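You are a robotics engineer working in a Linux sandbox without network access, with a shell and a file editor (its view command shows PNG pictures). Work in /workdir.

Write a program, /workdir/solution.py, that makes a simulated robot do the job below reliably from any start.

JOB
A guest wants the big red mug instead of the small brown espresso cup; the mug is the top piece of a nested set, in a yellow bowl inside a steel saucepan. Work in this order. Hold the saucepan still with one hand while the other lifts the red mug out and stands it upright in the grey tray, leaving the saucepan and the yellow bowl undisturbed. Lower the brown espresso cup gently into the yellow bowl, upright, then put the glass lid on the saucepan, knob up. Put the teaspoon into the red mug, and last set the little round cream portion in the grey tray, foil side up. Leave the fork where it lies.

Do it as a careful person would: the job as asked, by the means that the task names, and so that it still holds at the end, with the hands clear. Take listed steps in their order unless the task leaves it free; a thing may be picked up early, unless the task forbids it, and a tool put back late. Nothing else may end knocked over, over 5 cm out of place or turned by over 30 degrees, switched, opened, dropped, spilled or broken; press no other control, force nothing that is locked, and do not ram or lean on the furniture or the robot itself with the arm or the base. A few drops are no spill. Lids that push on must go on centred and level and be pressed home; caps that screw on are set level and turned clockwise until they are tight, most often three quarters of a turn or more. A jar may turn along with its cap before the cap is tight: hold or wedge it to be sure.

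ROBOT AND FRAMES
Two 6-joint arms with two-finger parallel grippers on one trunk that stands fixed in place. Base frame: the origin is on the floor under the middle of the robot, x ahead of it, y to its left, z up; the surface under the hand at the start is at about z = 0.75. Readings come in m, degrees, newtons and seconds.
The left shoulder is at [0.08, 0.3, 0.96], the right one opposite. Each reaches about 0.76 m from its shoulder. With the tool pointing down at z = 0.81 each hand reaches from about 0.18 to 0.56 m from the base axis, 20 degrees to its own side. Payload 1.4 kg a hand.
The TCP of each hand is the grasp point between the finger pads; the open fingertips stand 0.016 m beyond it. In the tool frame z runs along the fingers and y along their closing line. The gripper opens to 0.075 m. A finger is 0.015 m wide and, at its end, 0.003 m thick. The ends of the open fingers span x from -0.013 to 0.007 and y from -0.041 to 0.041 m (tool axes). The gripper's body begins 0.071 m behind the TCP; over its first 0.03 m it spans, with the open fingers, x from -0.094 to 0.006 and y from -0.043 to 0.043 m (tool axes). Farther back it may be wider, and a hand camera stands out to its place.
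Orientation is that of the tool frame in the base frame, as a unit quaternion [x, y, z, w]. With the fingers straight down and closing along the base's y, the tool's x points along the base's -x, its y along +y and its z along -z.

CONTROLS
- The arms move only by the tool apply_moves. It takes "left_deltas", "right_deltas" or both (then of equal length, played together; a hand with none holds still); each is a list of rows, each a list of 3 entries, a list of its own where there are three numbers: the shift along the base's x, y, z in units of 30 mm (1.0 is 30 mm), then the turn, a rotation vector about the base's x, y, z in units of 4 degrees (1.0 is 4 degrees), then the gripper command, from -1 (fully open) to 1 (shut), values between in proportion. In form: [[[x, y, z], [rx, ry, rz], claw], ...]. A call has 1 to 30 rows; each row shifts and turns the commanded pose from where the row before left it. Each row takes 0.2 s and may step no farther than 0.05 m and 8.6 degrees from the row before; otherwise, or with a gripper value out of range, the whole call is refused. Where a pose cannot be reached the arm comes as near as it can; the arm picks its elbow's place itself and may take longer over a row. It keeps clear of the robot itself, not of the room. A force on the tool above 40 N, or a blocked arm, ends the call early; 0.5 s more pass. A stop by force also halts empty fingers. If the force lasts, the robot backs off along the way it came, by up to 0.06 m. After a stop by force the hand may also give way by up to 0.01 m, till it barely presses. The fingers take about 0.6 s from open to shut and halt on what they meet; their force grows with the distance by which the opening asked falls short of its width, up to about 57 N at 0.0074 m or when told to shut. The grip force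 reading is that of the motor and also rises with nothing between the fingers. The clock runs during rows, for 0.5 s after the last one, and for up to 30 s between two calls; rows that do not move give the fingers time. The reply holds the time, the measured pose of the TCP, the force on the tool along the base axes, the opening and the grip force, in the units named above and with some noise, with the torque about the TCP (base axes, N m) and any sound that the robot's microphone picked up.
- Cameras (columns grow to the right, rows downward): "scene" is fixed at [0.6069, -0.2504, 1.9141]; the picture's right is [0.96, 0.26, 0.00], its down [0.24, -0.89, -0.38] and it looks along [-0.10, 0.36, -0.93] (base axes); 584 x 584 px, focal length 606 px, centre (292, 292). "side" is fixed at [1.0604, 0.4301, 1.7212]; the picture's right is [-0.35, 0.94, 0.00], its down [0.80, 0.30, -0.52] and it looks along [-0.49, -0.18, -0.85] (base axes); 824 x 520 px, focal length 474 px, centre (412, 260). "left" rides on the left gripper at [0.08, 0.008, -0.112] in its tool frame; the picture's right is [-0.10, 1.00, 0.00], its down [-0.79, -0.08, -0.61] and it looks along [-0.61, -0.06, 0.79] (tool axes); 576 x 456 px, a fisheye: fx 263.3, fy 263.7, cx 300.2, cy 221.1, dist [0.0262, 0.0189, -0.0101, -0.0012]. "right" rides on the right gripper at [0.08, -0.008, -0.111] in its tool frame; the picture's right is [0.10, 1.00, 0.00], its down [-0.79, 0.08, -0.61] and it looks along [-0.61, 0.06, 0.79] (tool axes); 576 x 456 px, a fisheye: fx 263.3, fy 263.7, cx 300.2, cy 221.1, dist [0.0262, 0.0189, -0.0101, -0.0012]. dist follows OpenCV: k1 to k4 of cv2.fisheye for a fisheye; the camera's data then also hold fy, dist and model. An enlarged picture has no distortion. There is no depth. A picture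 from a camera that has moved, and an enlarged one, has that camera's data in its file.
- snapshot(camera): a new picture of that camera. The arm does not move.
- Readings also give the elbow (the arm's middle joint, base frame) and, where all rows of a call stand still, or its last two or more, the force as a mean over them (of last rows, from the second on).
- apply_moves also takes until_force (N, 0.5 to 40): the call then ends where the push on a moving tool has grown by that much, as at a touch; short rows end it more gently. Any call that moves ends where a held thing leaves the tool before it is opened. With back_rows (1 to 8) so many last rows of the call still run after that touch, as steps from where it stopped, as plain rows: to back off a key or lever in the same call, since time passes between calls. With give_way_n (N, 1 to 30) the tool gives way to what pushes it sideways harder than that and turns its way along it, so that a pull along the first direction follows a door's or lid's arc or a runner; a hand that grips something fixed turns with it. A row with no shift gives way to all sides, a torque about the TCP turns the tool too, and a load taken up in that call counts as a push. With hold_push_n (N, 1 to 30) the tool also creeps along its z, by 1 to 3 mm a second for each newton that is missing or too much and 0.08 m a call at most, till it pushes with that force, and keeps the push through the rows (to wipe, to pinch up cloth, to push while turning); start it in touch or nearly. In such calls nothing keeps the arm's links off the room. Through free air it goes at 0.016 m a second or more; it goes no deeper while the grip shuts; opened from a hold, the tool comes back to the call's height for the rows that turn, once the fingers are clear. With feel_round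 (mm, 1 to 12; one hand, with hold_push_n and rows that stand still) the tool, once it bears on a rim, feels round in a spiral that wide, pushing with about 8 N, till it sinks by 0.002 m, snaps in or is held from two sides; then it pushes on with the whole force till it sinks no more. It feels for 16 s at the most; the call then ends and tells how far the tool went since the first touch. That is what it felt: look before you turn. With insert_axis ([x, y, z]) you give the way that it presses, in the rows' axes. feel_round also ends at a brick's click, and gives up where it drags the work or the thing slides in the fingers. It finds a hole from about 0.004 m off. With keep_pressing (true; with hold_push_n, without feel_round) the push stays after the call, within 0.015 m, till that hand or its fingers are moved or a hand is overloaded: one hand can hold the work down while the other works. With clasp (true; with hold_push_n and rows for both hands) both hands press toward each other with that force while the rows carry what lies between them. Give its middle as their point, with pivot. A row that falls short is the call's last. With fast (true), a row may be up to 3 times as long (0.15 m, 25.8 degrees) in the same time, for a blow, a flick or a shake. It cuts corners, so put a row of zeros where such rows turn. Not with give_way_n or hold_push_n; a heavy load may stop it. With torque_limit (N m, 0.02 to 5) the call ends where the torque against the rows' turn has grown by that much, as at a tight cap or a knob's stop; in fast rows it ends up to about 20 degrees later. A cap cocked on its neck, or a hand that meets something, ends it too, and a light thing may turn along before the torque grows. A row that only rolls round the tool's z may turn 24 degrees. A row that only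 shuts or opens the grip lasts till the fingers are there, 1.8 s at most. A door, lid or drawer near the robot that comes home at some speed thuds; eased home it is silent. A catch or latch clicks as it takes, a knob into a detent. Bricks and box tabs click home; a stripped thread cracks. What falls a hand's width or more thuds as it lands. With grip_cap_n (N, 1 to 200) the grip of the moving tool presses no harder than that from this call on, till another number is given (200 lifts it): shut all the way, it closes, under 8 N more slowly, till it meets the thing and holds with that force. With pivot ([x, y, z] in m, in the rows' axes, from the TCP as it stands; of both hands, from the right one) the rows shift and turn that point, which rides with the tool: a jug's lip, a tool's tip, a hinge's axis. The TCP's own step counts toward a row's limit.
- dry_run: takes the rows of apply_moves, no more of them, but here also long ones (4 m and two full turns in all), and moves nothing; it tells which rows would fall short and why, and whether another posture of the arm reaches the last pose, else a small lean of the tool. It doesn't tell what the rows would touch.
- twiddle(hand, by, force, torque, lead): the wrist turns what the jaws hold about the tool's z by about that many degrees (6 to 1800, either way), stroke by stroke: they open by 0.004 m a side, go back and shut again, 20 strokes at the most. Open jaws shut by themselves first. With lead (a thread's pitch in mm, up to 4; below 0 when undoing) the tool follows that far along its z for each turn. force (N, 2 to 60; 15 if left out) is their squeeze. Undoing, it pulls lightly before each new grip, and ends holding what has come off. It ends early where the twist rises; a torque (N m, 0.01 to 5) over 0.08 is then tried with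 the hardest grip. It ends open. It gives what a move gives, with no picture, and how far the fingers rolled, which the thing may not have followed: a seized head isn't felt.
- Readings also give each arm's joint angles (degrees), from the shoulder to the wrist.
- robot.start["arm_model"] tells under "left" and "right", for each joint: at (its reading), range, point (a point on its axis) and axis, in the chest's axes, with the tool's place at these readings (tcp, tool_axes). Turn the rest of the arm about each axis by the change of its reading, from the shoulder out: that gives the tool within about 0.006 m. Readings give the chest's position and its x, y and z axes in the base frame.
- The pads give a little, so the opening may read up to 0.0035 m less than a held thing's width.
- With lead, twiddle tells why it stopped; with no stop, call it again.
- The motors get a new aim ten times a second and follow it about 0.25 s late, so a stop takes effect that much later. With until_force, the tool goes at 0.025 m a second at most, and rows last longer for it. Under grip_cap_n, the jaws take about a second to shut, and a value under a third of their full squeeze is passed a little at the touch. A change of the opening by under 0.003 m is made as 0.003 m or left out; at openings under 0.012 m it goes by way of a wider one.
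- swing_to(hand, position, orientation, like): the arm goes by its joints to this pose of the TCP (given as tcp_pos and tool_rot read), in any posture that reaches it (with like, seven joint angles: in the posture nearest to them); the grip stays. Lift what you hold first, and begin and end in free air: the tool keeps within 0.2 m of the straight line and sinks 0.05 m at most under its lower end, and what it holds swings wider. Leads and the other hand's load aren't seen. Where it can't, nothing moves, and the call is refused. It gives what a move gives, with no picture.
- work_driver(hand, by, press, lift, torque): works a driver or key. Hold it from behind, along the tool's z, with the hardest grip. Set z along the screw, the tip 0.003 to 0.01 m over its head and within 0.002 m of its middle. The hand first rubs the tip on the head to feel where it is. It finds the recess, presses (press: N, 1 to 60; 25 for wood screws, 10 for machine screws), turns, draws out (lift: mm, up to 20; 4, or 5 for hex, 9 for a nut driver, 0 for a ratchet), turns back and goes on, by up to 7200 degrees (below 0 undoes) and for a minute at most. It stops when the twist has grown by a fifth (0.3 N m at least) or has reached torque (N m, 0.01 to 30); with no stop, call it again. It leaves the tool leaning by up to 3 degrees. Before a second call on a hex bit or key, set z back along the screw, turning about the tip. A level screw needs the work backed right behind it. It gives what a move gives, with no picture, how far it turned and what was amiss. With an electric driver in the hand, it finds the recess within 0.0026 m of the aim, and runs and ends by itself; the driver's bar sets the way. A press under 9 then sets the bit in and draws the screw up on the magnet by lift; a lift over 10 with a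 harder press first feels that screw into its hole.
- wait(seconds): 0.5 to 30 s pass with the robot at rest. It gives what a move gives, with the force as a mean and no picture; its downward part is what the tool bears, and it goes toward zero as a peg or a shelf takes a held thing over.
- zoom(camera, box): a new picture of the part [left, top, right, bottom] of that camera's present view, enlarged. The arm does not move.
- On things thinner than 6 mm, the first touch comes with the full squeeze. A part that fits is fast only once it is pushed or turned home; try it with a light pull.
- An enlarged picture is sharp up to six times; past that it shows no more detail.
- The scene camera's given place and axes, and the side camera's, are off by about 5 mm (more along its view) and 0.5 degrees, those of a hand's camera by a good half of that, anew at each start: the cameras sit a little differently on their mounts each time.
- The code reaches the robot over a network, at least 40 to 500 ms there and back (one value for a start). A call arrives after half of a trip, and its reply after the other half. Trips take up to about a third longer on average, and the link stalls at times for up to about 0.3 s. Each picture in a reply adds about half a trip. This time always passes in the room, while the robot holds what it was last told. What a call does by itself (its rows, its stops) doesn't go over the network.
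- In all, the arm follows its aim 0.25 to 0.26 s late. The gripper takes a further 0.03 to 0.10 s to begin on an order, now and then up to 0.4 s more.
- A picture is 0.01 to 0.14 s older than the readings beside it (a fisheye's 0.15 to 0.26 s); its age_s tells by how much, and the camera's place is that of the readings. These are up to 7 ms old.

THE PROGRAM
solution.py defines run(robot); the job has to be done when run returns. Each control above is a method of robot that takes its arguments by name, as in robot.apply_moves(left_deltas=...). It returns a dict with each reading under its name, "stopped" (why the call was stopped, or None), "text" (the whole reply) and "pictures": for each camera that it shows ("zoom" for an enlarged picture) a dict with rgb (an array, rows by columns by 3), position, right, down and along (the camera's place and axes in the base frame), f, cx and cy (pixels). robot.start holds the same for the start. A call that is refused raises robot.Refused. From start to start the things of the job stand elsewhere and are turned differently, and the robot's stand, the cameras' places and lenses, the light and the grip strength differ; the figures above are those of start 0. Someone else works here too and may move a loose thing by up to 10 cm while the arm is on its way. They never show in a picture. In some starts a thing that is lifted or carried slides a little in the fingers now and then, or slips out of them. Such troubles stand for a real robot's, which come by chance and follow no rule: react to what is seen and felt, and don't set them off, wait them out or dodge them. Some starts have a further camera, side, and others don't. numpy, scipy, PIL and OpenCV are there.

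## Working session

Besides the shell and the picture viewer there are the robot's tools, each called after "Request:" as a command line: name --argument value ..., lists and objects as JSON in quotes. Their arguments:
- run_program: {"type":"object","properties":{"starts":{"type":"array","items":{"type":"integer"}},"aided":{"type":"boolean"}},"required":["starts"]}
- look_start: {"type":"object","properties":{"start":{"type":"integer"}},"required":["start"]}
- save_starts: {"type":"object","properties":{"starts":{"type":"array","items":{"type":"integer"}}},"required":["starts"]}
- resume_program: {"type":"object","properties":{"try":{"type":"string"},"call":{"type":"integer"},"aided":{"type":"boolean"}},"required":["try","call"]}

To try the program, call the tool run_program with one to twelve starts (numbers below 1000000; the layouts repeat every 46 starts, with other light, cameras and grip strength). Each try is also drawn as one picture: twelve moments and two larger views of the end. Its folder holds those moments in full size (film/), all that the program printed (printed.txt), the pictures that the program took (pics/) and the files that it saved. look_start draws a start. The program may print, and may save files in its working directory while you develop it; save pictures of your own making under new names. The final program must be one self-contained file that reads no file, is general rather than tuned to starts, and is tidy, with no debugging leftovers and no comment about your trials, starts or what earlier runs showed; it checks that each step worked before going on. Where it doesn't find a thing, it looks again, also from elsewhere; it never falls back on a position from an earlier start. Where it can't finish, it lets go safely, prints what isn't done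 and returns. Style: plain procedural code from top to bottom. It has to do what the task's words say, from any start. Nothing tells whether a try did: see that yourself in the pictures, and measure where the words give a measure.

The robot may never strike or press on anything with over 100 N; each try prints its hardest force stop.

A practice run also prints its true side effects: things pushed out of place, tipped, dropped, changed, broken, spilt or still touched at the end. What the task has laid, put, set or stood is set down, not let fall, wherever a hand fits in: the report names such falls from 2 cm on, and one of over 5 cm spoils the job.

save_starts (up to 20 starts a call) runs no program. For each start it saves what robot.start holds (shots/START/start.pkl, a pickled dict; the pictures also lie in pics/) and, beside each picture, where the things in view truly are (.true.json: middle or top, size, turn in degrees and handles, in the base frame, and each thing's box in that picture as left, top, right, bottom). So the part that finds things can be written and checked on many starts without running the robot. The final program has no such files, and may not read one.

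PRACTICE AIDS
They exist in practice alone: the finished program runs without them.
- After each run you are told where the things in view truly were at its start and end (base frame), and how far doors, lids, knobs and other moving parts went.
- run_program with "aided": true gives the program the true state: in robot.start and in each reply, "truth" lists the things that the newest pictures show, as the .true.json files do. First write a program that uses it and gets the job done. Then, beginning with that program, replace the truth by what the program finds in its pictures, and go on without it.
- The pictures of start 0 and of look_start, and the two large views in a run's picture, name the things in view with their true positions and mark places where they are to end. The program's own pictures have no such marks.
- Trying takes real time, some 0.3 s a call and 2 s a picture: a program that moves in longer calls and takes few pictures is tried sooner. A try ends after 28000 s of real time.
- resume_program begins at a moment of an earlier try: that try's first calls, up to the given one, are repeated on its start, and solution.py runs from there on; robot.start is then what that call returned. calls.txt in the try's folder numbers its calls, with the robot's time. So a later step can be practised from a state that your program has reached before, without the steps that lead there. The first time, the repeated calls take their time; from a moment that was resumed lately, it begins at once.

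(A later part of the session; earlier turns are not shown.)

```bash
cd /workdir/dev; cat p4_plan.py p5_grips.py
```

```text
# ---------------------------------------------------------------- planning
# Each thing's frame has its origin under its axis and its x along its handle.
# For keeping clear, a thing is a few upright walls: from, to, radius of the ring, half thickness, height.

TRAY_CORNERS = [(.098, .108), (-.098, .108), (-.098, -.108), (.098, -.108)]
WALLS = {
    'pan': [((0, 0), (0, 0), .086, .004, .093), ((.09, 0), (.245, 0), 0, .012, .097)],
    'mug': [((0, 0), (0, 0), .037, .003, .095), ((.045, 0), (.07, 0), 0, .008, .085)],
    'cup': [((0, 0), (0, 0), .029, .002, .06), ((.035, 0), (.052, 0), 0, .005, .055)],
    'lid': [((0, 0), (0, 0), 0, .021, .058), ((0, 0), (0, 0), 0, .09, .012), ((0, 0), (0, 0), 0, .05, .026)],
    'cream': [((0, 0), (0, 0), 0, .021, .019)],
    'spoon': [((-.06, 0), (.055, 0), 0, .012, .009)],
    'tray': [(TRAY_CORNERS[k - 1], TRAY_CORNERS[k], 0, .005, .028) for k in range(4)],
}

OUTLINE = {
    'mug': np.r_[ring(.039, 0, 8), [(.078, 0, .035), (.06, 0, .02)]],
    'cup': np.r_[ring(.024, 0, 8), ring(.031, .035, 8), [(.057, 0, .035)]],
    'lid': ring(.09, 0, 16),
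    'cream': ring(.02, 0, 8),
    'spoon': np.array([(.064, 0, .007), (.04, .013, .005), (.04, -.013, .005), (0, 0, .005)]),
}


JAWS = {'pan': .05, 'mug': .03, 'cup': OPEN, 'lid': OPEN, 'spoon': .03, 'cream': .06}    # opening before the grip
DESCENT = {'mug': (.075, .04), 'cup': (.125, .08, .035), 'lid': (.06, .035), 'spoon': (.125, .08, .04),
           'cream': (.08, .04)}    # heights over the goal at which to look


def hand_balls(width):
    """Centres (tool frame) and radii of balls that fill the hand, the fingertips first."""
    y = width / 2
    finger = [(-.003, y + .002, .011, .004), (-.002, y + .005, -.012, .006), (-.024, y + .005, -.012, .006),
              (-.002, y + .012, -.04, .01), (-.05, y + .012, -.04, .01),
              (-.004, y + .018, -.064, .013), (-.082, y + .018, -.064, .013),
              (-.017, .021, -.09, .026), (-.07, .021, -.09, .026)]
    rest = [(-.044, 0, -.135, .035), (-.044, 0, -.18, .042), (.04, 0, -.115, .01), (.08, 0, -.112, .018)]
    balls = np.array([(x, side * y, z, r) for x, y, z, r in finger for side in (1, -1)] + rest)
    return balls[:, :3], balls[:, 3]


def room(points, radii, skip=()):
    """Least distance of each set of balls from the platform and the things (skip names things or single walls)."""
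    x, y, z = np.moveaxis(points, -1, 0)
    apart = [(np.maximum(x - .175, np.abs(y) - .425), z - .89)]
    for name, T in THING.items():
        for k, (a, b, radius, thick, height) in enumerate(WALLS.get(name, [])):
            if name in skip or (name, k) in skip:
                continue
            a, b = apply(T, np.array([(*a, height), (*b, height)]))
            dx, dy = b[:2] - a[:2]
            along = np.clip(((x - a[0]) * dx + (y - a[1]) * dy) / (dx * dx + dy * dy + 1e-12), 0, 1)
            across = np.abs(np.hypot(x - a[0] - along * dx, y - a[1] - along * dy) - radius) - thick
            apart.append((across, z - max(a[2], b[2])))
    distance = np.min([np.where((across > 0) & (above > 0), np.hypot(across, above), np.maximum(across, above))
                       for across, above in apart], 0)
    return (distance - radii).min(-1)


def arm_room(hand, points, radii):
    """Least distance of each set of balls from the other arm, which is parked unless it holds something."""
    other = 'left' if hand == 'right' else 'right'
    if not HAND[other]['holds']:
        return 9.
    centres, sizes = hand_balls(opening(other))
    arm = arm_points(other, inverse(other, tool(other))[0])
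    centres = np.r_[apply(tool(other), centres), arm[1:], [arm[1:3].mean(0)]]
    return ((length(points[..., None, :] - centres) - np.r_[sizes, [.07] * 4]).min(-1) - radii).min(-1)


def hand_room(hand, tools, width, skip=(), from_arm=.05):
    """Least distance of hand and forearm from the things, the table and, less from_arm, the other arm."""
    centres, radii = hand_balls(width)
    arm = arm_points(hand, inverse(hand, tools)[0])
    points = np.concatenate([apply(tools, centres), arm[..., 2:3, :], arm[..., 1:3, :].mean(-2, keepdims=True)], -2)
    radii = np.r_[radii, .04, .04]
    least = np.minimum(room(points, radii, skip), (points[..., 6:, 2] - radii[6:]).min(-1) - TABLE)
    return np.minimum(least, arm_room(hand, points, radii) - from_arm)


def merit(hand, tools, width, skip=(), lift=.05):
    """Up to 1 for tool poses with a straight wrist, far from obstacles and joint limits; -9 for useless ones."""
    q, spare = inverse(hand, as_read(hand, tools))
    spare = np.minimum(spare, inverse(hand, as_read(hand, shift(z=lift) @ tools))[1])
    usable = spare > 0
    space = np.zeros(spare.shape)
    space[usable] = hand_room(hand, tools[usable], width, skip)
    value = np.minimum(np.tanh(np.abs(space) / .015), np.tanh(np.abs(spare) / .15))
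    return np.where(usable & (space > 0), value - .3 * q[..., 4] ** 2 - .06 * q[..., 5] ** 2, -9.)


def pick_merit(hand, name, grips, width):
    skip = (name, int(name == 'pan')) if width else name
    return merit(hand, THING[name] @ grips, width, [skip], .035)


def place_merit(hand, name, tools):
    return merit(hand, tools, JAWS[name], [name], DESCENT[name][0])


def shortlist(hand, name, goals, goal_cost, where_it_lies=True):
    """The grips that suit the pick best, each with its cost up to the best goal that it allows."""
    grips, grip_cost = GRIPS[name]
    good = np.argsort(grip_cost - pick_merit(hand, name, grips, JAWS[name]))[:150]
    if not where_it_lies:
        good = np.random.default_rng(0).permutation(len(grips))[:40]
    places = place_merit(hand, name, goals[:, None] @ grips[good]) - goal_cost[:, None]
    return grips[good], grip_cost[good] - places.max(0)


def choose(name, goals, goal_cost, hands=SIDE):
    """The merit of the best way to bring a thing to one of its goals, the hand for it, its grips and their costs."""
    options = []
    for hand in hands:
        grips, cost = shortlist(hand, name, goals, goal_cost)
        options.append(((pick_merit(hand, name, grips, JAWS[name]) - cost).max(), hand, grips, cost))
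    dbg('choose', name, [(o[1], round(o[0], 2)) for o in options])  # DBG
    return max(options, key=lambda option: option[0])


def crossing(hand, start, end, upright, early):
    """Path between two raised poses, with the arm's swing early (1), even (0) or late (-1) and a held thing upright."""
    q0, q1 = np.clip(inverse(hand, as_read(hand, np.array([start, end])))[0], LOWEST, HIGHEST)
    sweep = length(gap(start, end)[:3]) + .1 * abs(q1[0] - q0[0])
    part = eased(sweep, .8 * np.abs(q1 - q0).max(), (.02 if upright is not None else .03) / (1 + .3 * abs(early)))
    q = q0 + np.outer(part, q1 - q0)
    q[:, 0] += early * part * (1 - part) * (q1[0] - q0[0])
    path = corrected(hand, forward(hand, q))
    path[:, 2, 3] = start[2, 3] + part * (end[2, 3] - start[2, 3])
    if upright is not None:
        thing = path @ np.linalg.inv(upright)
        path = nudge(path, gap(thing, levelled(thing)) * np.minimum(12 * part * (1 - part), 1)[:, None])
    return path


def clearance(hand, tools):
    """Least distance of the arm and of what it holds from everything else."""
    name = HAND[hand]['holds']
    space = np.minimum(hand_room(hand, tools, opening(hand), [name], .02), tools[..., 2, 3] - TABLE - .03)
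    if name:
        points = apply(tools @ np.linalg.inv(HAND[hand]['grip']), OUTLINE[name])
        space = np.minimum(space, arm_room(hand, points, 0))
        space = np.min([space, room(points, 0, [name]), points[..., 2].min(-1) - TABLE], 0)
    return space


def lookout(hand, hover, name):
    """The pose nearest to hover from which the hand's camera sees a thing well."""
    dip, back, up, swing = combos(np.radians(np.arange(0, 41, 10)), np.arange(0, .16, .03), [0, .03], [-9, -6, 0, 6, 9])
    x, y = (hover[:2, 3] - arm_base(hand)[:2]) / length(hover[:2, 3] - arm_base(hand)[:2])
    poses = swung(hand, swing) @ nudge(hover, np.c_[-back * x, -back * y, up, -dip * y, dip * x, 0 * up])
    value = 6 * in_sight(hand, poses, name) - 2 * np.abs(dip - .35) - 3 * (back + up) - np.abs(swing) / 30
    value += np.minimum(50 * clearance(hand, poses), 2) + np.minimum(20 * inverse(hand, as_read(hand, poses))[1], 1)
    return poses[value.argmax()]


def within_reach(hand, T):
    """The pose drawn in toward the arm as far as is needed to reach it with ease."""
    inward = (arm_base(hand) - T[:3, 3]) * [1, 1, 0]
    poses = shift(*np.outer(inward / length(inward), np.arange(0, .08, .005))) @ T
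    return poses[np.minimum(inverse(hand, as_read(hand, poses))[1], .04).argmax()]


def travel(hand, target, within=.004, margin=.045):
    """Go up as far as it helps, across and down to a pose."""
    h = HAND[hand]
    start, upright = tool(hand), h['grip'] if h['holds'] != 'spoon' else None
    routes = []
    for height, early in zip(*combos(np.arange(min(start[2, 3], target[2, 3]), 1.08, .015), [0, 1, -1])):
        high = [within_reach(hand, shift(z=height - T[2, 3]) @ T) if height > T[2, 3] else T for T in (start, target)]
        across = crossing(hand, *high, upright, early)
        fine = np.concatenate([across, nudge(across[:-1], gap(across[:-1], across[1:]) / 2), high[:1]])
        space = clearance(hand, fine).min()
        routes.append((min(space, margin) - .05 * height, high, across))
        if space > margin:
            break
    _, high, across = max(routes, key=lambda route: route[0])
    dbg('travel', hand, 'height %.3f %.3f space %.3f' % (high[0][2, 3], high[1][2, 3], _ + .05 * max(high[0][2, 3], high[1][2, 3])), len(routes))  # DBG
    up = line(start, high[0], .02)[:None if high[0][2, 3] > start[2, 3] else 0]
    drive(hand, np.concatenate([up, across]))
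    if high[1][2, 3] > target[2, 3]:
        drive(hand, line(high[1], target, .02))
    settle(hand, target, within)


def park(hand):
    """Swing the arm out to its side, clear of the fixed cameras' view. What it holds stays over the table."""
    base, now = arm_base(hand), tool(hand)
    place = shift(*(base + [.03, .36 * SIDE[hand], .02])) @ pointing(85 * SIDE[hand], 30)
    if HAND[hand]['holds']:
        swing = 30 * SIDE[hand] - np.degrees(inverse(hand, now)[0][0])
        places = swung(hand, swing) @ shift(z=np.arange(0, .15, .01)) @ now
        place = places[np.minimum(clearance(hand, places), .03).argmax()]
    if length(gap(tool(hand), place)[:3]) > .05:
        travel(hand, place, within=.03)


def backed(T, back, up):
    """A tool pose drawn back along the fingers and raised."""
    return shift(z=up) @ T @ shift(z=-back)


# ---------------------------------------------------------------- grips and goals
# A grip is a tool pose in the thing's frame, a goal a pose of the thing. Each comes with a cost.

CUP_OUT = .075


def pan_grips():
    """Across the handle's end, leaning back and aside to leave room for the other arm."""
    along, pitch, aside = combos([.225, .21, .195], np.arange(-10, 41, 5), [-24, -12, 0, 12, 24])
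    grips = shift(along, 0, .087) @ spin('x', aside) @ pointing(180, pitch)
    return grips, (40 - pitch) / 100 + (.225 - along) * 5 + (aside / 45) ** 2


def mug_grips():
    """Pinches of the wall, away from the handle."""
    around, side, pitch = combos(np.arange(40, 321, 10), [90, -90], np.arange(30, 73, 3))
    grips = spin('z', around) @ shift(.037, 0, .084) @ pointing(side, pitch)
    return grips, ((pitch - 25) / 45) ** 2 + .2 * (np.abs(around - 180) > 120)


def cup_grips():
    """Across the body, with the handle clear of the jaws."""
    askew, flip, pitch = combos(np.arange(-50, 51, 10), [0, 180], np.arange(5, 51, 5))
    return shift(z=.046) @ pointing(askew + flip, pitch), np.abs(pitch - 20) / 100 + (askew / 90) ** 2


def lid_grips():
    """Across the knob; for a lid that is too far for that, with the fingertips only."""
    towards, pitch, short = combos(np.arange(0, 360, 5), np.arange(30, 71, 2), np.arange(0, .025, .004))
    grips = shift(z=.052) @ pointing(towards, pitch) @ shift(.003, 0, -short)
    return grips, np.abs(pitch - 40) / 200 + 25 * short + .25 * (short > .005)


def over_table(tips, height):
    """Tool poses with the fingertips' middle over the given places and their lowest corner at a height."""
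    return shift(z=height + .01 * np.abs(tips[:, 2, 0])) @ tips @ shift(.003, 0, -.016)


def spoon_grips():
    """Where the handle arches clear of the table, and rather with the bowl on the camera's side."""
    towards, pitch = combos([0, 180], np.arange(-45, 46, 5))
    return over_table(shift(-.021) @ pointing(towards, pitch), 0.), np.abs(pitch) / 100 + .5 * (towards == 0)


def cream_grips():
    towards, pitch = combos(np.arange(0, 360, 10), np.arange(-50, 51, 5))
    return over_table(pointing(towards, pitch), .006), np.abs(pitch - 10) / 100


GRIPS = dict(pan=pan_grips(), mug=mug_grips(), cup=cup_grips(), lid=lid_grips(), spoon=spoon_grips(), cream=cream_grips())


def free_spots(name, spots, margin):
    space = room(apply(spots, OUTLINE[name]), 0, [name])
    return spots[space > min(margin, space.max() - 1e-6)], np.exp(-space[space > min(margin, space.max() - 1e-6)] / .015)


def table_spots(name):
    x, y, yaw = combos(np.arange(.32, .6, .05), np.arange(-.3, .51, .08), np.arange(0, 360, 20))
    spots = shift(x, y, TABLE) @ spin('z', yaw)
    return free_spots(name, spots[(apart(spots, THING['tray']) > .16) & (apart(spots, THING['pan']) > .1)], .04)


def tray_spots(name, inset):
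    x, y, yaw = combos(np.linspace(-1, 1, 5), np.linspace(-1, 1, 5), np.arange(0, 360, 15))
    return free_spots(name, THING['tray'] @ shift(x * (.098 - inset), y * (.108 - inset), .003) @ spin('z', yaw), .012)


def goals_of(name):
    yaws = spin('z', np.arange(0, 360, 10))
    if name == 'mug':    # rather within easy reach of the hand that will bring the spoon
        spots, cost = tray_spots('mug', .065)
        nearer = arm_base('left' if THING['spoon'][1, 3] > 0 else 'right')
        return spots, cost + 5 * np.maximum(0, length(spots[:, :2, 3] - nearer[:2]) - .55)
    if name == 'cup':    # at the bowl's lowest place, with the handle on the low side, so that the bowl does not roll
        lean = bowl_lean()
        spots = shift(*CUP_OUT * lean) @ THING['pan'] @ yaws @ shift(z=NESTED['cup'])
        return spots, (length(lean) - spots[:, :3, 0] @ lean) ** 2 * 6
    if name == 'lid':
        return THING['pan'] @ yaws @ shift(z=NESTED['lid']), np.zeros(len(yaws))
    if name == 'cream':    # rather not in the mug's shade
        spots, cost = tray_spots('cream', .04)
        return spots, cost + 5 * np.maximum(0, .11 - apart(spots, THING['mug']))
    towards, lean, roll, short = combos(np.arange(0, 360, 15), [0, 10, 20], np.arange(0, 360, 30), [0, .006, .012])
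    axis = THING['mug'] @ shift(z=.052) @ spin('z', towards) @ spin('y', 90 + lean)
    return axis @ shift(-.018 - short) @ spin('x', roll) @ shift(z=-.005), (20 - lean) / 200 + 15 * short


def stops(name, goals):
    """Places on the table where a thing can be set down to be taken again, with a grip that suits its goals."""
    spots, cost = table_spots(name)
    onward = []
    for hand in SIDE:
        grips, grip_cost = shortlist(hand, name, *goals, False)
        onward.append((merit(hand, spots[:, None] @ grips, JAWS[name], [name]) - grip_cost).max(1))
    return spots, cost - np.max(onward, 0) + apart(spots, THING[name])
```

```bash
cd /workdir/dev; cat p6_job.py
```

```text
# ---------------------------------------------------------------- taking and setting down

SQUEEZE = {'pan': 25, 'mug': 200, 'cup': 25, 'lid': 200, 'spoon': 200, 'cream': 6}    # N; 200 is the full grip
HELD = {'pan': (.012, .032), 'mug': (.002, .018), 'cup': (.052, .068), 'lid': (.03, .045), 'spoon': (.004, .018),
        'cream': (.025, .045)}    # opening while the thing is held
APPROACH = {'mug': [(.035, .025), (.012, .014)], 'spoon': [(.035, .025), (.012, .018)]}    # back and up, at each look
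WEIGHT = {'mug': 3., 'cup': 1., 'lid': 3., 'spoon': .2, 'cream': .1}


def holding(hand, name):
    return HELD[name][0] < opening(hand) < HELD[name][1]


def best_grip(hand, name, grips, cost, width):
    value = pick_merit(hand, name, grips, width) - cost
    dbg('grip', hand, name, 'value %.2f' % value.max(), np.degrees(inverse(hand, as_read(hand, THING[name] @ grips[value.argmax()]))[0]).round())  # DBG
    if value.max() < -5:
        raise Trouble('the %s hand has no way to the %s' % (hand, name))
    return THING[name] @ grips[value.argmax()]


def feel_for_table(hand, name, target):
    """Set the fingertips on the table beside a flat thing. The first touch tells the height, a new look the place."""
    touch_down(hand, shift(z=.016) @ target)
    HAND[hand]['offset'][2] += target[2, 3] - tool(hand)[2, 3]
    drive(hand, line(tool(hand), shift(z=.01) @ tool(hand), .005))
    locate(hand, glance(hand), name, .008, height_known=True)
    glide(hand, shift(z=.008) @ target, .006, .0015)
    touch_down(hand, shift(z=.002) @ target)


def reach_for(hand, name, grips, cost, width):
    """Bring the fingers, opened to width, to the best of the grips, looking again at each stage of the way."""
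    first = best_grip(hand, name, grips, cost, width)
    set_jaws(hand, OPEN)
    travel(hand, within_reach(hand, backed(first, .07, .045)))
    picture = glance(hand)
    if HAND[hand]['gauged'] < .75:
        gauge_mount(hand, picture)
    locate(hand, picture, name, .014)
    set_jaws(hand, width)
    change = length(gap(first, THING[name] @ grips)[:, 3:])
    target = best_grip(hand, name, grips, cost + .4 * change + 9 * (change > .7), width)
    if length(gap(first, target)[3:]) > .1:
        glide(hand, backed(target, .06, .03))
        locate(hand, glance(hand), name, .007)
    for back, up in APPROACH.get(name, [(.035, .025), (.012, .014), (0, 0)]):
        glide(hand, backed(target, back, up), .008)
        if locate(hand, glance(hand), name, .004) > .012:
            raise Trouble('the %s has moved' % name)
    if name == 'spoon':
        feel_for_table(hand, name, target)
    else:
        settle(hand, target, .0015)


def take(hand, name, grips, cost):
    reach_for(hand, name, grips, cost, JAWS[name])
    if name == 'pan':    # meet the handle slowly, or the mug rocks
        set_jaws(hand, 0, 5)
    set_jaws(hand, 0, SQUEEZE[name])
    if not holding(hand, name):
        raise Trouble('the %s is not between the fingers' % name)
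    HAND[hand].update(holds=name, grip=np.linalg.inv(THING[name]) @ tool(hand))


def lift(hand):
    """Take up the weight, go straight up, and then level the thing on the way out."""
    name, start = HAND[hand]['holds'], tool(hand)
    drive(hand, line(start, shift(z=.012) @ start, .004), load=WEIGHT[name])
    drive(hand, line(tool(hand), shift(z=.04) @ start, .006))
    if name == 'mug':
        upright = gap(THING[name], levelled(THING[name]))
        inward = arm_base(hand)[:2] - start[:2, 3]
        drive(hand, line(tool(hand), nudge(start, np.r_[.045 * inward, .1, upright[3:]]), .008))
    if not holding(hand, name):
        raise Trouble('the %s has slipped out' % name)
    check_hold(hand, glance(hand))


def touch_down(hand, target):
    """Lower the hand, then let the arm bear less and less of its load until it sinks no more."""
    drive(hand, line(tool(hand), target, .004), free=False)
    q = inverse(hand, as_read(hand, target))[0]
    unit = sag(hand, q, 1.) / (forward(hand, q) - forward(hand, q + sag(hand, q, 1.)))[2, 3]
    behind = 0.
    for depth in np.arange(.004, .05, .004):
        q = inverse(hand, as_read(hand, shift(z=behind - depth) @ target))[0]
        aim = corrected(hand, forward(hand, q + unit * behind))
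        drive(hand, aim[None], free=False)
        behind = max(0., tool(hand)[2, 3] - aim[2, 3])
        if behind > (.005 + .0012 * HAND[hand]['load'] if HAND[hand]['holds'] else .008):
            dbg('touched', 'early %.1f' % ((tool(hand) - target)[2, 3] * 1e3), NOW[hand + '_ft_force'])  # DBG
            return
    raise Trouble('the %s hand finds nothing under it' % hand)


def let_go(hand):
    h = HAND[hand]
    name = h['holds']
    if name != 'pan':
        THING[name] = carried(hand)
        h.update(way=np.zeros(6), bias=h['bias'] * (h['load'] < 2), load=0.)
        drive(hand, tool(hand)[None], free=False)
    set_jaws(hand, JAWS[name])
    h.update(holds=None, grip=None)
    drive(hand, line(tool(hand), backed(tool(hand), .012, .014), .005))
    drive(hand, line(tool(hand), backed(tool(hand), .03, .04), .012))


def seat_lid(hand, goal):
    """Set the lid down, and lift and shift it until the scene camera shows it centred."""
    h = HAND[hand]
    for _ in range(4):
        bias = h['bias'].copy()
        touch_down(hand, goal @ h['grip'])
        h['offset'][2] += goal[2, 3] - carried(hand)[2, 3]
        from_above(hand, .003)
        dbg('lid off', np.round(gap(goal, carried(hand))[:3] * 1e3, 1))  # DBG
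        dbg_true('lid', 'pan')  # DBG
        if apart(goal, carried(hand)) < .004:
            return
        h['bias'] = bias
        glide(hand, shift(z=.02) @ goal @ h['grip'], .005, .0015)
    touch_down(hand, goal @ h['grip'])


def put(hand, goals, cost, mark):
    """Carry what the hand holds to the best of the goals and set it down, guided by the sight of mark."""
    h = HAND[hand]
    name = h['holds']
    value = place_merit(hand, name, goals @ h['grip']) - cost
    goal = goals[value.argmax()]
    dbg('put', name, 'value %.2f' % value.max(), goal[:3, 3], np.degrees(inverse(hand, goal @ h['grip'])[0]).round())  # DBG
    if value.max() < -5:
        raise Trouble('no place for the %s is within reach' % name)
    for stage, height in enumerate(DESCENT[name] if mark else [.05]):
        hover = shift(z=height) @ goal @ h['grip']
        if stage:
            glide(hand, hover, .008)
        else:
            travel(hand, lookout(hand, hover, mark) if mark == 'mug' else hover)
        picture = glance(hand)
        if mark != 'mug' or height > .05:    # lower down, the mug hides the spoon
            check_hold(hand, picture)
        if mark and (not stage or in_sight(hand, tool(hand), mark) > (.5 if mark == 'mug' else .15)):
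            locate(hand, picture, mark, .005 if stage else .014)
        if mark == 'mug' and not stage:
            travel(hand, shift(z=height) @ goal @ h['grip'], margin=.02)
    if name in ('mug', 'lid'):
        from_above(hand, .006)
    dbg('tilts', name, 'true', _TILT.get(name), 'believed %.0f' % tilt(carried(hand)))  # DBG
    glide(hand, shift(z=.02 if name == 'lid' else .012) @ goal @ h['grip'], .006, .0015)
    if mark == 'mug':
        drive(hand, line(tool(hand), goal @ h['grip'], .004), free=False)
    elif mark and name == 'lid':
        seat_lid(hand, goal)
    else:
        touch_down(hand, goal @ h['grip'])
    let_go(hand)


def draw_near(hand):
    """Slide what the fingertips hold over the table toward the arm."""
    inward = (arm_base(hand) - tool(hand)[:3, 3]) * [1, 1, 0]
    drive(hand, line(tool(hand), shift(*.065 * inward / length(inward)) @ tool(hand), .005), free=False)
    let_go(hand)


# ---------------------------------------------------------------- the job

STEPS = {'mug': 'stand the red mug in the tray', 'cup': 'lower the espresso cup into the yellow bowl',
         'lid': 'put the lid on the saucepan', 'spoon': 'put the teaspoon into the mug',
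         'cream': 'set the cream portion in the tray'}
TRIES = 4    # for each step
MARKS = {'mug': 'tray', 'cup': 'pan', 'lid': 'pan', 'spoon': 'mug', 'cream': 'tray'}


def holder(name):
    return next((hand for hand in SIDE if HAND[hand]['holds'] == name), None)


def survey():
    """Take the arms out of the way and look for everything that can be seen. What isn't found is forgotten."""
    for hand in SIDE:
        if HAND[hand]['holds'] != 'pan' and not attempt(park, hand):
            attempt(recover, hand)
    for name in TOPS:
        if holder(name) or hidden(name) or name == 'spoon' and spoon_in_mug():
            continue
        if not attempt(find, name):
            THING.pop(name, None)
            if name in ('pan', 'tray'):
                return


def in_place(name):
    if not {name, MARKS[name]} <= set(THING) or holder(name):
        return False
    if name == 'lid':
        return apart(THING['lid'], THING['pan']) < .006 and tilt(THING['lid']) < 3.5
    if name == 'spoon':
        return tilt(THING['spoon']) > 40
    return in_pan(name) if name == 'cup' else in_tray(THING[name], .02)


def hold_pan():
    """Take the pan's handle with the hand that is farther from the tray, and keep that wrist to its own side."""
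    hand = max(SIDE, key=lambda hand: apart(shift(*arm_base(hand)), THING['tray']))
    grips, cost = GRIPS['pan']
    wrists = THING['pan'] @ grips @ shift(z=-.17)
    take(hand, 'pan', grips, cost - 4 * SIDE[hand] * wrists[:, 1, 3])
    find('mug')    # it settles when the pan is touched


def work_on(name):
    """Do the step for one thing, or what has to come before it."""
    if not {name, MARKS[name], 'pan', 'tray'} <= set(THING):
        raise Trouble('not all that the step needs has been found')
    if name == 'spoon':
        EMPTY['mouth'] = mug_mouth()
    goals, hand = goals_of(name), holder(name)
    if not hand:
        if name == 'mug' and in_pan('mug') and not holder('pan'):
            hold_pan()
        free = [hand for hand in SIDE if not HAND[hand]['holds']]
        value, hand, grips, cost = choose(name, *goals, free)
        if value < (.4 if name == 'spoon' else -5):
            value, hand, grips, cost = choose(name, *stops(name, goals), free)
        take(hand, name, grips, cost)
        if name == 'lid' and apart(tool(hand), THING['lid']) > .007 and apart(tool(hand), shift(*arm_base(hand))) > .68:
            return draw_near(hand)
        lift(hand)
    if place_merit(hand, name, goals[0] @ HAND[hand]['grip']).max() > 0:
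        put(hand, *goals, MARKS[name])
    else:
        put(hand, *stops(name, goals), None)
    if holder('pan'):
        let_go(holder('pan'))


def recover(hand):
    """After trouble: open fingers that have lost their hold, get up and away, and forget the last corrections."""
    h = HAND[hand]
    call('wait', seconds=.5)
    if h['holds'] and not holding(hand, h['holds']):
        THING[h['holds']] = carried(hand)
        h.update(holds=None, grip=None)
    if h['holds'] == 'pan':
        return
    h['load'] = WEIGHT.get(h['holds'], 0.)
    if not h['holds'] and h['claw'] > .9:
        set_jaws(hand, min(OPEN, opening(hand) + .025))
    if clearance(hand, tool(hand)[None])[0] < .04:
        drive(hand, line(tool(hand), backed(tool(hand), .02, .04), .008), free=False)
    h.update(offset=np.zeros(3), twist=np.eye(4))


def attempt(action, *arguments):
    """Whether an action went through without trouble."""
    try:
        action(*arguments)
    except (Trouble, ROBOT.Refused) as trouble:
        print('Trouble:', trouble)
        dbg('TROUBLE', trouble)  # DBG
        return False
    return True


def empty(hand):
    """Set down whatever the hand still holds on a free part of the table, and take the arm away."""
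    name = HAND[hand]['holds']
    if name and name != 'pan':
        attempt(put, hand, *table_spots(name), None)
    if HAND[hand]['holds']:
        let_go(hand)
    park(hand)


def run(robot):
    global ROBOT
    ROBOT = robot
    NOW.update(robot.start)
    for hand in SIDE:
        wake(hand)
        gauge_mount(hand, robot.start['pictures'][hand])
    tries = dict.fromkeys(STEPS, 0)
    while True:
        survey()
        dbg_true(*TOPS, 'bowl')  # DBG
        dbg_end()  # DBG
        to_do = [name for name in STEPS if not in_place(name)]
        if not to_do or tries[to_do[0]] == TRIES:
            break
        tries[to_do[0]] += 1
        dbg('=====', to_do[0])  # DBG
        if not attempt(work_on, to_do[0]):
            for hand in SIDE:
                attempt(recover, hand)
    for hand in SIDE:
        attempt(empty, hand)
    for name in to_do:
        print('Not done:', STEPS[name])
```

```bash
cd /workdir; cat dev/dbg.py dev/env.py dev/ed.py dev/show.py dev/t13.py /tmp/t13.py 2>/dev/null; ls runs | tail -30; cp -r dev dev_old5
```

```text
import pickle as _pickle, time as _time
np.set_printoptions(precision=3, suppress=True, linewidth=200)
_LOG = []
_N = [0]
_TRUTH = {}
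_NAMES = {'saucepan': 'pan', 'red mug': 'mug', 'yellow bowl': 'bowl', 'spoon tray': 'tray', 'espresso cup': 'cup',
          'saucepan lid': 'lid', 'teaspoon': 'spoon', 'cream portion': 'cream', 'fork': 'fork'}
def dbg(*a):
    with open('dbg.txt', 'a') as f: print('[%d %.0fs]' % (_N[0], NOW.get('time', 0)), *a, file=f)
def dbg_truth(reply):
    for t in reply.get('truth', []):
        n = _NAMES[t['name']]
        off = {'pan': (-.083, -.0485), 'mug': (-.0195, -.0475), 'cup': (-.013, -.03)}.get(n, (0, -t['size'][2] / 2))
        T = shift(*t['centre']) @ spin('z', t['yaw'])
        if n == 'mug' and t['tilt'] == 7: T = T @ spin('y', t['tilt'])
        _TILT[n] = t['tilt']
        _TRUTH[n] = T @ shift(off[0], 0, off[1])
def dbg_call(control, arguments, reply):
    _N[0] += 1
    dbg_truth(reply)
    extra = [l for l in reply['text'].split('\n') if l and not l.startswith(('left_', 'right_', 'chest', 'time', 'stops so far', 'truth')) and 'allow a turn' not in l]
    if control == 'apply_moves' and (extra or reply['stopped']): dbg('!!', reply['stopped'], [e[:250] for e in extra])
def dbg_drive(hand, n, miss, free):
    h = HAND[hand]; T = reading(hand); q = inverse(hand, T)[0]
    dq = np.degrees(inverse(hand, h['aim'])[0] - q)
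    _LOG.append(dict(kind='drive', hand=hand, n=n, miss=miss, free=free, q=q, dq=dq, way=h['way'].copy(), load=h['load'], holds=h['holds'], F=NOW[hand + '_ft_force']))
    if VERBOSE: dbg(' drive', hand[0], n, 'at', np.round(tool(hand)[:3, 3], 4), 'miss', np.round(miss[:3] * 1e3, 1), np.round(np.degrees(miss[3:]), 1), 'bias', np.round(h['bias'][:3] * 1e3), 'elb %.0f' % np.degrees(q[2]), 'F', NOW[hand + '_ft_force'], '' if free else 'contact')
def dbg_keep(kind, **k):
    import copy
    _LOG.append(dict(kind=kind, call=_N[0], truth=copy.deepcopy(_TRUTH), THING=copy.deepcopy(THING), HAND=copy.deepcopy(HAND), NOW={a: b for a, b in NOW.items() if a.startswith(('left_', 'right_'))}, **copy.deepcopy(k)))
def dbg_end():
    dbg_sheet()
    _pickle.dump(_LOG, open('log.pkl', 'wb'))
VERBOSE = True
_FIT = {}
def dbg_fit(view, name, px, seen, good, miss):
    _FIT.update(view=view, name=name, px=px, seen=seen, good=good, miss=miss)
def dbg_draw(label='', crop=True, size=400):
    f = _FIT; im = np.clip(f['view']['rgb'][..., ::-1], 0, 255).astype(np.uint8)
    im = np.where(f['view']['seen'][..., None] > 0, im, im // 2 + np.uint8([50, 0, 0]))
    px = np.clip(f['px'], 0, im.shape[1::-1]); lo, hi = px.min(0), px.max(0); c = (lo + hi) / 2; r = max((hi - lo).max() / 2 + 25, 70) if crop else 290
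    k = size / (2 * r); M = np.array([[k, 0, size / 2 - k * c[0]], [0, k, size / 2 - k * c[1]]])
    im = cv2.warpAffine(im, M, (size, size), flags=cv2.INTER_CUBIC)
    for p, s, g in zip(f['px'] * k + M[:, 2], f['seen'], f['good']):
        if np.abs(p).max() < 2000: cv2.circle(im, (int(p[0] * 16), int(p[1] * 16)), 14, (0, 255, 0) if g > .5 else (255, 0, 255) if s else (255, 200, 0), -1, cv2.LINE_AA, 4)
    cv2.putText(im, label, (3, size - 6), 0, .45, (0, 0, 0), 3); cv2.putText(im, label, (3, size - 6), 0, .45, (255, 255, 255), 1)
    return im
_SP = []
def dbg_spot(s): _SP.append(float(s))

_IMS = []
def dbg_look(hand, name, picture, guess, found, quality, doubt):
    g = gap(guess, found); h = HAND.get(hand, dict(offset=(found - _TRUTH.get(name, found))[:3, 3]))
    dbg('LOOK' if doubt > 0 else 'HOLD', hand[0], name, 'doubt %.3f q %.2f' % (abs(doubt), quality), np.round(g[:3] * 1e3, 1), np.round(np.degrees(g[3:]), 1), 'offset', np.round(h['offset'] * 1e3), '#%d' % len(_IMS))
    _IMS.append(dbg_draw('%d %s %s %.2f' % (len(_IMS), hand[0], name, quality), size=260))
    dbg_keep('look', hand=hand, name=name, pic=picture, guess=guess, found=found, quality=quality, doubt=doubt)
def dbg_sheet():
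    ims = list(_IMS)
    if not ims: return
    while len(ims) % 6: ims.append(0 * ims[0])
    cv2.imwrite('fits.jpg', np.vstack([np.hstack(ims[i:i + 6]) for i in range(0, len(ims), 6)]))
_SHOWN = {}
def dbg_true(*names):
    o = ''
    for n in names:
        if n in _TRUTH and (n not in _SHOWN or np.abs(_SHOWN[n] - _TRUTH[n])[:, 3].max() > .0015):
            if n in _SHOWN: o += ' | %s %s y%.0f t%s' % (n, np.round(_TRUTH[n][:3, 3], 4), heading(_TRUTH[n]), _TILT.get(n))
            _SHOWN[n] = _TRUTH[n].copy()
    if o: dbg('truth', o)
_TILT = {}
def dbg_vary():
    global CUP_OUT
    CUP_OUT = [.06, .08, .095][int(abs(NOW['left_tcp_pos'][0] + NOW['right_tcp_pos'][1] * 2) * 1e4) % 3]
    dbg('vary', CUP_OUT)
import sys,time,glob,json,pickle
sys.path.insert(0,'/workdir/dev')
import os
exec(''.join(open('/workdir/dev/'+f).read() for f in('p1_base.py','dbg.py','p2_move.py','p3_see.py','p3b_find.py','p4_plan.py','p5_grips.py') if os.path.exists('/workdir/dev/'+f)))
def dbg(*a): pass
from logs import load
def sheet(ims,out,cols):
    while len(ims)%cols: ims.append(0*ims[0])
    cv2.imwrite(out,np.vstack([np.hstack(ims[i:i+cols]) for i in range(0,len(ims),cols)]))
def restore(e):
    NOW.update(e['NOW']);HAND.clear();HAND.update(e['HAND']);THING.clear();THING.update(e['THING'])
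def zoom_at(d,k):
    from PIL import Image
    calls=[l for l in open('/workdir/runs/%s/calls.txt'%d) if 'zoom' in l]; idx={int(l.split()[0]):j for j,l in enumerate(calls)}
    f=sorted(glob.glob('/workdir/runs/%s/pics/*zoom.png'%d))[idx[k]]
    p=json.load(open(f[:-3]+'json')); p['rgb']=np.array(Image.open(f).convert('RGB')); return p
def sub(f,a,b):
    s=open('/workdir/dev/'+f).read(); assert s.count(a)==1,(f,a,s.count(a)); open('/workdir/dev/'+f,'w').write(s.replace(a,b))
def fun(f,name,new):
    import re
    s=open('/workdir/dev/'+f).read(); a=s.index('def %s('%name); m=re.search(r'\n\n\n(?=\S)',s[a:]); b=a+m.end() if m else len(s)
    open('/workdir/dev/'+f,'w').write(s[:a]+(new.strip('\n')+('\n\n\n' if m else '\n') if new else '')+s[b:])
import sys,re,glob
lvl=1 if '-v' in sys.argv else 0
for d in [a for a in sys.argv[1:] if a[0]!='-']:
    print('##',d.split('/')[-1]); out=[]; last=None
    try: L=open(d+'/dbg.txt').read().split('\n')
    except: print('no dbg'); continue
    for l in L:
        m=re.match(r'\[(\d+) (\d+)s\] +(.*)',l)
        if not m: continue
        k,t,b=m.groups(); b=re.sub(r' +',' ',b.replace('np.float64','')).replace('[ ','[').replace(' ]',']').replace('0.','.',0)
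        w=b.split()[0]
        if w in('drive','mount','travel'): continue
        if w=='jaws':
            x=b.split()
            if float(x[2])!=0 or not lvl: continue
            b='jaws %s'%x[3]
        if w in('LOOK','HOLD'):
            x=b.split(); doubt=float(x[4]); q=float(x[6]); v=[float(u) for u in re.findall(r'-?\d+\.\d*',b.split('q')[1].split('offset')[0])[1:]]
            big=max(abs(u) for u in v[:3]); rot=max(abs(u) for u in v[3:])
            odd=q<.55 or (x[1] not in 'sS' and big>doubt*1400+1) or (x[1] in 'sS' and big>16) or (w=='HOLD' and rot>6)
            if not(odd or (lvl and x[1]!='s')): continue
            b='%s %s %s d%d q%.2f %s/%s %s'%(w[0],x[1],x[2],doubt*1e3,q,','.join('%.0f'%u for u in v[:3]),','.join('%.0f'%u for u in v[3:]),x[-1])
        if w in('grip','put'):
            v=float(b.split('value ')[1].split()[0])
            if v>-.15 and not lvl: continue
        if w=='choose' and not lvl and max(float(u) for u in re.findall(r'\((-?\d+\.\d+)\)',b))>0: continue
        if w=='touched' and not lvl and (abs(float(b.split()[2]))<7 or -18<float(b.split()[2])<-10): continue
        if w=='tilts' and not lvl and abs(float(b.split()[3].replace('None','0'))-float(b.split()[5]))<5: continue
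        if w=='mouth' and float(b.split()[1])>.2: continue
        if w=='lid' and b.startswith('lid off') and max(abs(float(u)) for u in re.findall(r'-?\d+\.\d*',b))<3: continue
        if w=='=====': out.append('\n=%s[%s %ss]'%(b.split()[1],k,t)); continue
        if w=='!!': b='!![%s] '%k+b[3:].split(';')[0].split('(the read')[0].replace('stopped in ','').replace('the force on the tool passed its limit at','force')[:140]
        if w=='TROUBLE' and 'stopped' in b: continue
        if w=='TROUBLE': b='TROUBLE[%s] '%k+b[8:]
        if not lvl and (b.startswith('L ') and ' d14 ' in b and q>.55): continue
        key=b[:9] if b.upper().startswith('L S') else b.split(']')[-1][:25] if b.startswith('!!') else None
        if key and key==last: out.append('+'); continue
        last=key; b=b.replace('truth |','').replace('tilts ','').replace('believed','vs').replace("None ['",'').replace(' out of reach, approached as far as the arm can','').replace('the ','')
        out.append(re.sub(r'(?<![\d.])0\.','.',b)[:230]+';')
    print(' '.join(out).replace(' +','+'), 'END',t)
exec(open('/workdir/dev/env.py').read()); exec(open('/workdir/dev/p6_job.py').read())
import re
for d in sorted(glob.glob('/workdir/runs/02[2467]_*')):
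    try: L=[e for e in load(d) if e['kind']=='look' and e['name']=='lid' and e['hand']=='left' and e['pic'] is not None and e['doubt']>0]
    except Exception: continue
    txt=open(d+'/dbg.txt').read()
    for m in re.finditer(r'\[(\d+) \d+s\] jaws left 0 (\S+) (\S+)',txt):
        c=[e for e in L if 0<int(m[1])-e['call']<6]
        if not c: continue
        e=c[-1]; restore(e); G=np.linalg.inv(e['found'])@tool('left'); knob=apply(np.linalg.inv(G),np.array([[0,0,.054]]))[0]
        far=apart(e['truth']['lid'],shift(.06,.3,0))
        if far<.715: continue
        T=reading('left'); q=np.degrees(inverse('left',T)[0]); cam=apply(G,np.array([[.08,0,-.112]]))[0]
        print(d[-11:],'true %.3f read %.3f'%(far,apart(T@shift(*knob),shift(.06,.3,0))),'knob in tool',np.round(knob*1e3),'pitch %.0f/%.0f elbow %.0f cam z %.0f'%(180-tilt(G),180-tilt(T),q[2],cam[2]*1e3),'w',m[2])
024_start3
024_start33
024_start36
024_start4
025_start6
025_start7
026_start11
026_start12
026_start13
026_start14
026_start15
026_start16
026_start18
026_start21
026_start52
026_start53
026_start71
026_start9
027_start23
027_start24
027_start27
027_start29
027_start30
027_start31
027_start32
027_start34
027_start35
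027_start37
027_start38
027_start39
```

```bash
cd /workdir; sed -n '/===== lid/,$p' runs/027*34/dbg.txt | cut -c1-220 | head -90
```

```text
[167 359s] ===== lid
[167 359s] choose lid [('left', np.float64(0.95)), ('right', np.float64(-18.0))]
[167 359s] grip left lid value 0.95 [ 4. 85. 14. 16.  1.  3.]
[168 370s] jaws left 0.075 0.075 0.1
[168 370s] travel left height 0.984 0.874 space 0.050 1
[170 380s]  drive l 41 at [0.715 0.351 0.872] miss [2.7 0.6 2.2] [ 0.8 -0.2  0.2] bias [-2.  0. -3.] elb 59 F [-8.8, -0.5, 0.3] 
[171 380s] mount left [1.  0.  1.3] 0.7593877644954518
[171 380s] LOOK l lid doubt 0.014 q 0.84 [  3.5 -10.7 -11.6] [-1.4  1.  -0. ] offset [-7. -3.  0.] #59
[172 382s] jaws left 0.075 0.075 0.0
[172 382s] grip left lid value 0.68 [ 4. 79. 27. 11.  1.  1.]
[173 385s]  drive l 9 at [0.732 0.353 0.848] miss [-0.3 -1.9  0.1] [-0.1  0.7 -0.2] bias [ 1.  1. -0.] elb 49 F [-8.7, -0.1, 1.2] 
[174 385s] LOOK l lid doubt 0.004 q 0.72 [ 0.9  0.5 -0.3] [-0.1  0.3  0. ] offset [-13.   5.  11.] #60
[175 389s]  drive l 7 at [0.755 0.351 0.83 ] miss [-2.1  0.2 -2.4] [-0.2  0.1 -0. ] bias [ 1. -1. -0.] elb 33 F [-7.9, 0.7, 1.6] 
[176 390s]  drive l 2 at [0.753 0.35  0.829] miss [-0.2  1.5 -0.6] [ 0.3 -0.1  0.2] bias [-1. -1. -3.] elb 34 F [5.1, 0.8, -1.1] 
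[177 390s] LOOK l lid doubt 0.004 q 0.86 [-0.2 -0.6  1.4] [-0.1 -0.2 -0. ] offset [-14.   4.  11.] #61
[178 393s]  drive l 5 at [0.762 0.353 0.807] miss [ 1.2 -1.5  2. ] [ 0.  -0.4 -0.4] bias [-1.  1. -3.] elb 26 F [-8.2, 0.1, 1.7] 
[179 394s]  drive l 2 at [0.764 0.35  0.809] miss [-0.4  0.9 -0.3] [0.2 0.1 0.2] bias [-0. -1. -1.] elb 26 F [6.0, 2.2, -0.9] 
[180 394s] LOOK l lid doubt 0.004 q 0.82 [ 0.4  0.4 -0.2] [ 0.1 -0.1 -0. ] offset [-14.   5.   9.] #62
[181 397s] jaws left 0 0.0 32.0
[181 397s] TROUBLE the lid is not between the fingers
[183 399s] jaws left 0.025 0.0251 0.0
[184 402s]  drive l 10 at [0.748 0.35  0.858] miss [-1.2  0.   0.6] [-0.1  0.3  0.3] bias [-1.  0. -2.] elb 39 F [8.1, -0.4, -1.8] contact
[185 404s] travel left height 0.863 0.980 space 0.051 4
[187 415s]  drive l 46 at [0.09  0.662 0.981] miss [-0.1 -1.9 -1.1] [-1.5 -0.1 -0.7] bias [-1.  0. -2.] elb 93 F [0.8, 5.8, 2.8] 
[188 415s] LOOK S pan doubt 0.008 q 0.96 [0. 0. 0.] [ 0.1 -0.1  0. ] offset [-3. -2. -1.] #63
[189 415s] LOOK S mug doubt 0.008 q 0.66 [-0.  0.  0.] [-0.5 -0.1 -0. ] offset [-4. -5. -2.] #64
[190 415s] LOOK S tray doubt 0.008 q 0.91 [-0. -0.  0.] [-0.1  0.2 -0. ] offset [-4. -4.  0.] #65
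[191 415s] LOOK S lid doubt 0.008 q 0.80 [25.6 -1.2  0. ] [-0.  -0.1  0. ] offset [-6. -1.  0.] #66
[192 415s] LOOK S cup doubt 0.008 q 0.86 [-0.5  0.5  0. ] [ 0.4  0.4 -0. ] offset [-6. -2.  6.] #67
[193 415s] LOOK S cream doubt 0.008 q 0.97 [-0.  0.  0.] [-0.2  0.1 -0. ] offset [-5. -3.  0.] #68
[194 415s] LOOK S spoon doubt 0.008 q 0.90 [-0.  0.  0.] [-0.1  0.   0. ] offset [-6. -2. -1.] #69
[194 415s] truth  | lid [0.818 0.351 0.75 ] y-31 t0
[194 415s] ===== lid
[194 415s] choose lid [('left', np.float64(0.49)), ('right', np.float64(-18.0))]
[194 415s] grip left lid value 0.49 [ 3. 83. 20.  9. -1. -1.]
[195 426s] jaws left 0.075 0.075 0.1
[195 426s] travel left height 0.981 0.878 space 0.050 1
[197 436s]  drive l 42 at [0.727 0.342 0.876] miss [1.2 0.7 1.4] [1.5 0.1 0.3] bias [-1. -2. -3.] elb 61 F [-5.2, -0.3, 1.9] 
[198 436s] LOOK l lid doubt 0.014 q 0.83 [  7.9   0.4 -14.9] [0.5 2.3 0. ] offset [0. 0. 0.] #70
[199 438s] jaws left 0.075 0.075 0.1
[199 438s] grip left lid value -8.20 [ 3. 83.  6. 51. -1. -1.]
[199 438s] TROUBLE the left hand has no way to the lid
[201 441s] travel left height 0.877 0.980 space 0.050 1
[203 451s]  drive l 42 at [0.093 0.662 0.983] miss [-3.  -1.6 -3. ] [-1.6 -0.1  0.3] bias [ 1. -1. -1.] elb 92 F [0.6, 4.2, 1.1] 
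[204 451s] LOOK S pan doubt 0.008 q 0.96 [-0. -0.  0.] [ 0.1 -0.1 -0. ] offset [-3. -2. -1.] #71
[205 451s] LOOK S mug doubt 0.008 q 0.66 [0.  0.2 0. ] [-0.4 -0.1  0. ] offset [-4. -5. -2.] #72
[206 451s] LOOK S tray doubt 0.008 q 0.91 [0. 0. 0.] [-0.1  0.2  0. ] offset [-4. -4.  0.] #73
[207 451s] LOOK S lid doubt 0.008 q 0.81 [-0. -0.  0.] [-0.1 -0.1 -0. ] offset [-6. -1.  0.] #74
[208 451s] LOOK S cup doubt 0.008 q 0.87 [-0.1 -0.3  0. ] [-0.2  0.1  0. ] offset [-6. -2.  6.] #75
[209 451s] LOOK S cream doubt 0.008 q 0.97 [ 0. -0.  0.] [-0.2  0.1  0. ] offset [-5. -3.  0.] #76
[210 451s] LOOK S spoon doubt 0.008 q 0.89 [ 0. -0.  0.] [-0.1  0.  -0. ] offset [-6. -2. -1.] #77
[210 451s] ===== lid
[210 451s] choose lid [('left', np.float64(0.49)), ('right', np.float64(-18.0))]
[210 451s] grip left lid value 0.49 [ 3. 83. 20.  9. -1. -1.]
[211 462s] jaws left 0.075 0.075 0.1
[211 462s] travel left height 0.983 0.878 space 0.050 1
[213 472s]  drive l 42 at [0.725 0.341 0.874] miss [3.5 1.9 3.7] [ 1.6 -0.1 -0.3] bias [-2. -3. -4.] elb 62 F [-3.9, 0.2, 0.8] 
[214 474s]  drive l 3 at [0.73  0.343 0.879] miss [-1.4 -0.4 -1.6] [-0.1  0.3  0.2] bias [ 1. -1. -1.] elb 60 F [-12.4, -1.2, 1.7] 
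[215 474s] LOOK l lid doubt 0.014 q 0.80 [  8.    0.6 -14.6] [0.5 2.  0. ] offset [0. 0. 0.] #78
[216 476s] jaws left 0.075 0.075 0.1
[216 476s] grip left lid value -8.20 [ 3. 83.  6. 51. -1. -1.]
[216 476s] TROUBLE the left hand has no way to the lid
[218 479s] travel left height 0.879 0.980 space 0.050 1
[220 489s]  drive l 42 at [0.091 0.659 0.979] miss [-1.3  0.5  0.8] [-0.9 -0.1  0.2] bias [-0. -1. -2.] elb 93 F [0.9, -0.8, -2.1] 
[221 489s] LOOK S pan doubt 0.008 q 0.96 [0. 0. 0.] [ 0.1 -0.1 -0. ] offset [-3. -2. -1.] #79
[222 489s] LOOK S mug doubt 0.008 q 0.66 [ 0.  -0.2  0. ] [-0.6 -0.1 -0. ] offset [-4. -5. -2.] #80
[223 489s] LOOK S tray doubt 0.008 q 0.91 [ 0. -0.  0.] [-0.1  0.2 -0. ] offset [-4. -4.  0.] #81
[224 489s] LOOK S lid doubt 0.008 q 0.80 [-0. -0.  0.] [-0.1 -0.1 -0. ] offset [-6. -1.  0.] #82
[225 489s] LOOK S cup doubt 0.008 q 0.87 [0. 0. 0.] [ 0.  0. -0.] offset [-6. -2.  6.] #83
[226 489s] LOOK S cream doubt 0.008 q 0.97 [ 0. -0.  0.] [-0.2  0.1 -0. ] offset [-5. -3.  0.] #84
[227 489s] LOOK S spoon doubt 0.008 q 0.90 [-0. -0.  0.] [-0.1  0.   0. ] offset [-6. -2. -1.] #85
[227 489s] ===== lid
[227 489s] choose lid [('left', np.float64(0.49)), ('right', np.float64(-18.0))]
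[227 489s] grip left lid value 0.49 [ 3. 83. 20.  9. -1. -1.]
[228 500s] jaws left 0.075 0.075 0.1
[228 500s] travel left height 0.980 0.878 space 0.050 1
[230 511s]  drive l 42 at [0.726 0.342 0.878] miss [ 1.8  0.9 -0.5] [ 0.9 -0.1 -0.4] bias [-2. -1. -1.] elb 61 F [-5.4, 0.0, 1.7] 
[231 511s] LOOK l lid doubt 0.014 q 0.81 [  8.2   0.6 -14.8] [0.5 1.9 0. ] offset [0. 0. 0.] #86
[232 513s] jaws left 0.075 0.075 0.0
[232 513s] grip left lid value -8.20 [ 3. 83.  6. 51. -1. -1.]
[232 513s] TROUBLE the left hand has no way to the lid
[234 516s] travel left height 0.878 0.980 space 0.050 1
[236 526s]  drive l 42 at [0.092 0.661 0.98 ] miss [-1.9 -1.4 -0.4] [-1.2  0.1  0.1] bias [ 0.  0. -2.] elb 93 F [1.8, 4.6, 1.7] 
[237 526s] LOOK S pan doubt 0.008 q 0.96 [-0. -0.  0.] [ 0.1 -0.1 -0. ] offset [-3. -2. -1.] #87
[238 526s] LOOK S mug doubt 0.008 q 0.66 [0.1 0.1 0. ] [-0.5 -0.1  0. ] offset [-4. -5. -2.] #88
[239 526s] LOOK S tray doubt 0.008 q 0.91 [-0.  0.  0.] [-0.1  0.2 -0. ] offset [-4. -4.  0.] #89
[240 526s] LOOK S lid doubt 0.008 q 0.80 [0. 0. 0.] [-0.1 -0.1 -0. ] offset [-6. -1.  0.] #90
[241 526s] LOOK S cup doubt 0.008 q 0.87 [ 0. -0.  0.] [-0. -0.  0.] offset [-6. -2.  6.] #91
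[242 526s] LOOK S cream doubt 0.008 q 0.97 [-0.  0.  0.] [-0.2  0.1  0. ] offset [-5. -3.  0.] #92
[243 526s] LOOK S spoon doubt 0.008 q 0.89 [0. 0. 0.] [-0.1  0.  -0. ] offset [-6. -2. -1.] #93
```

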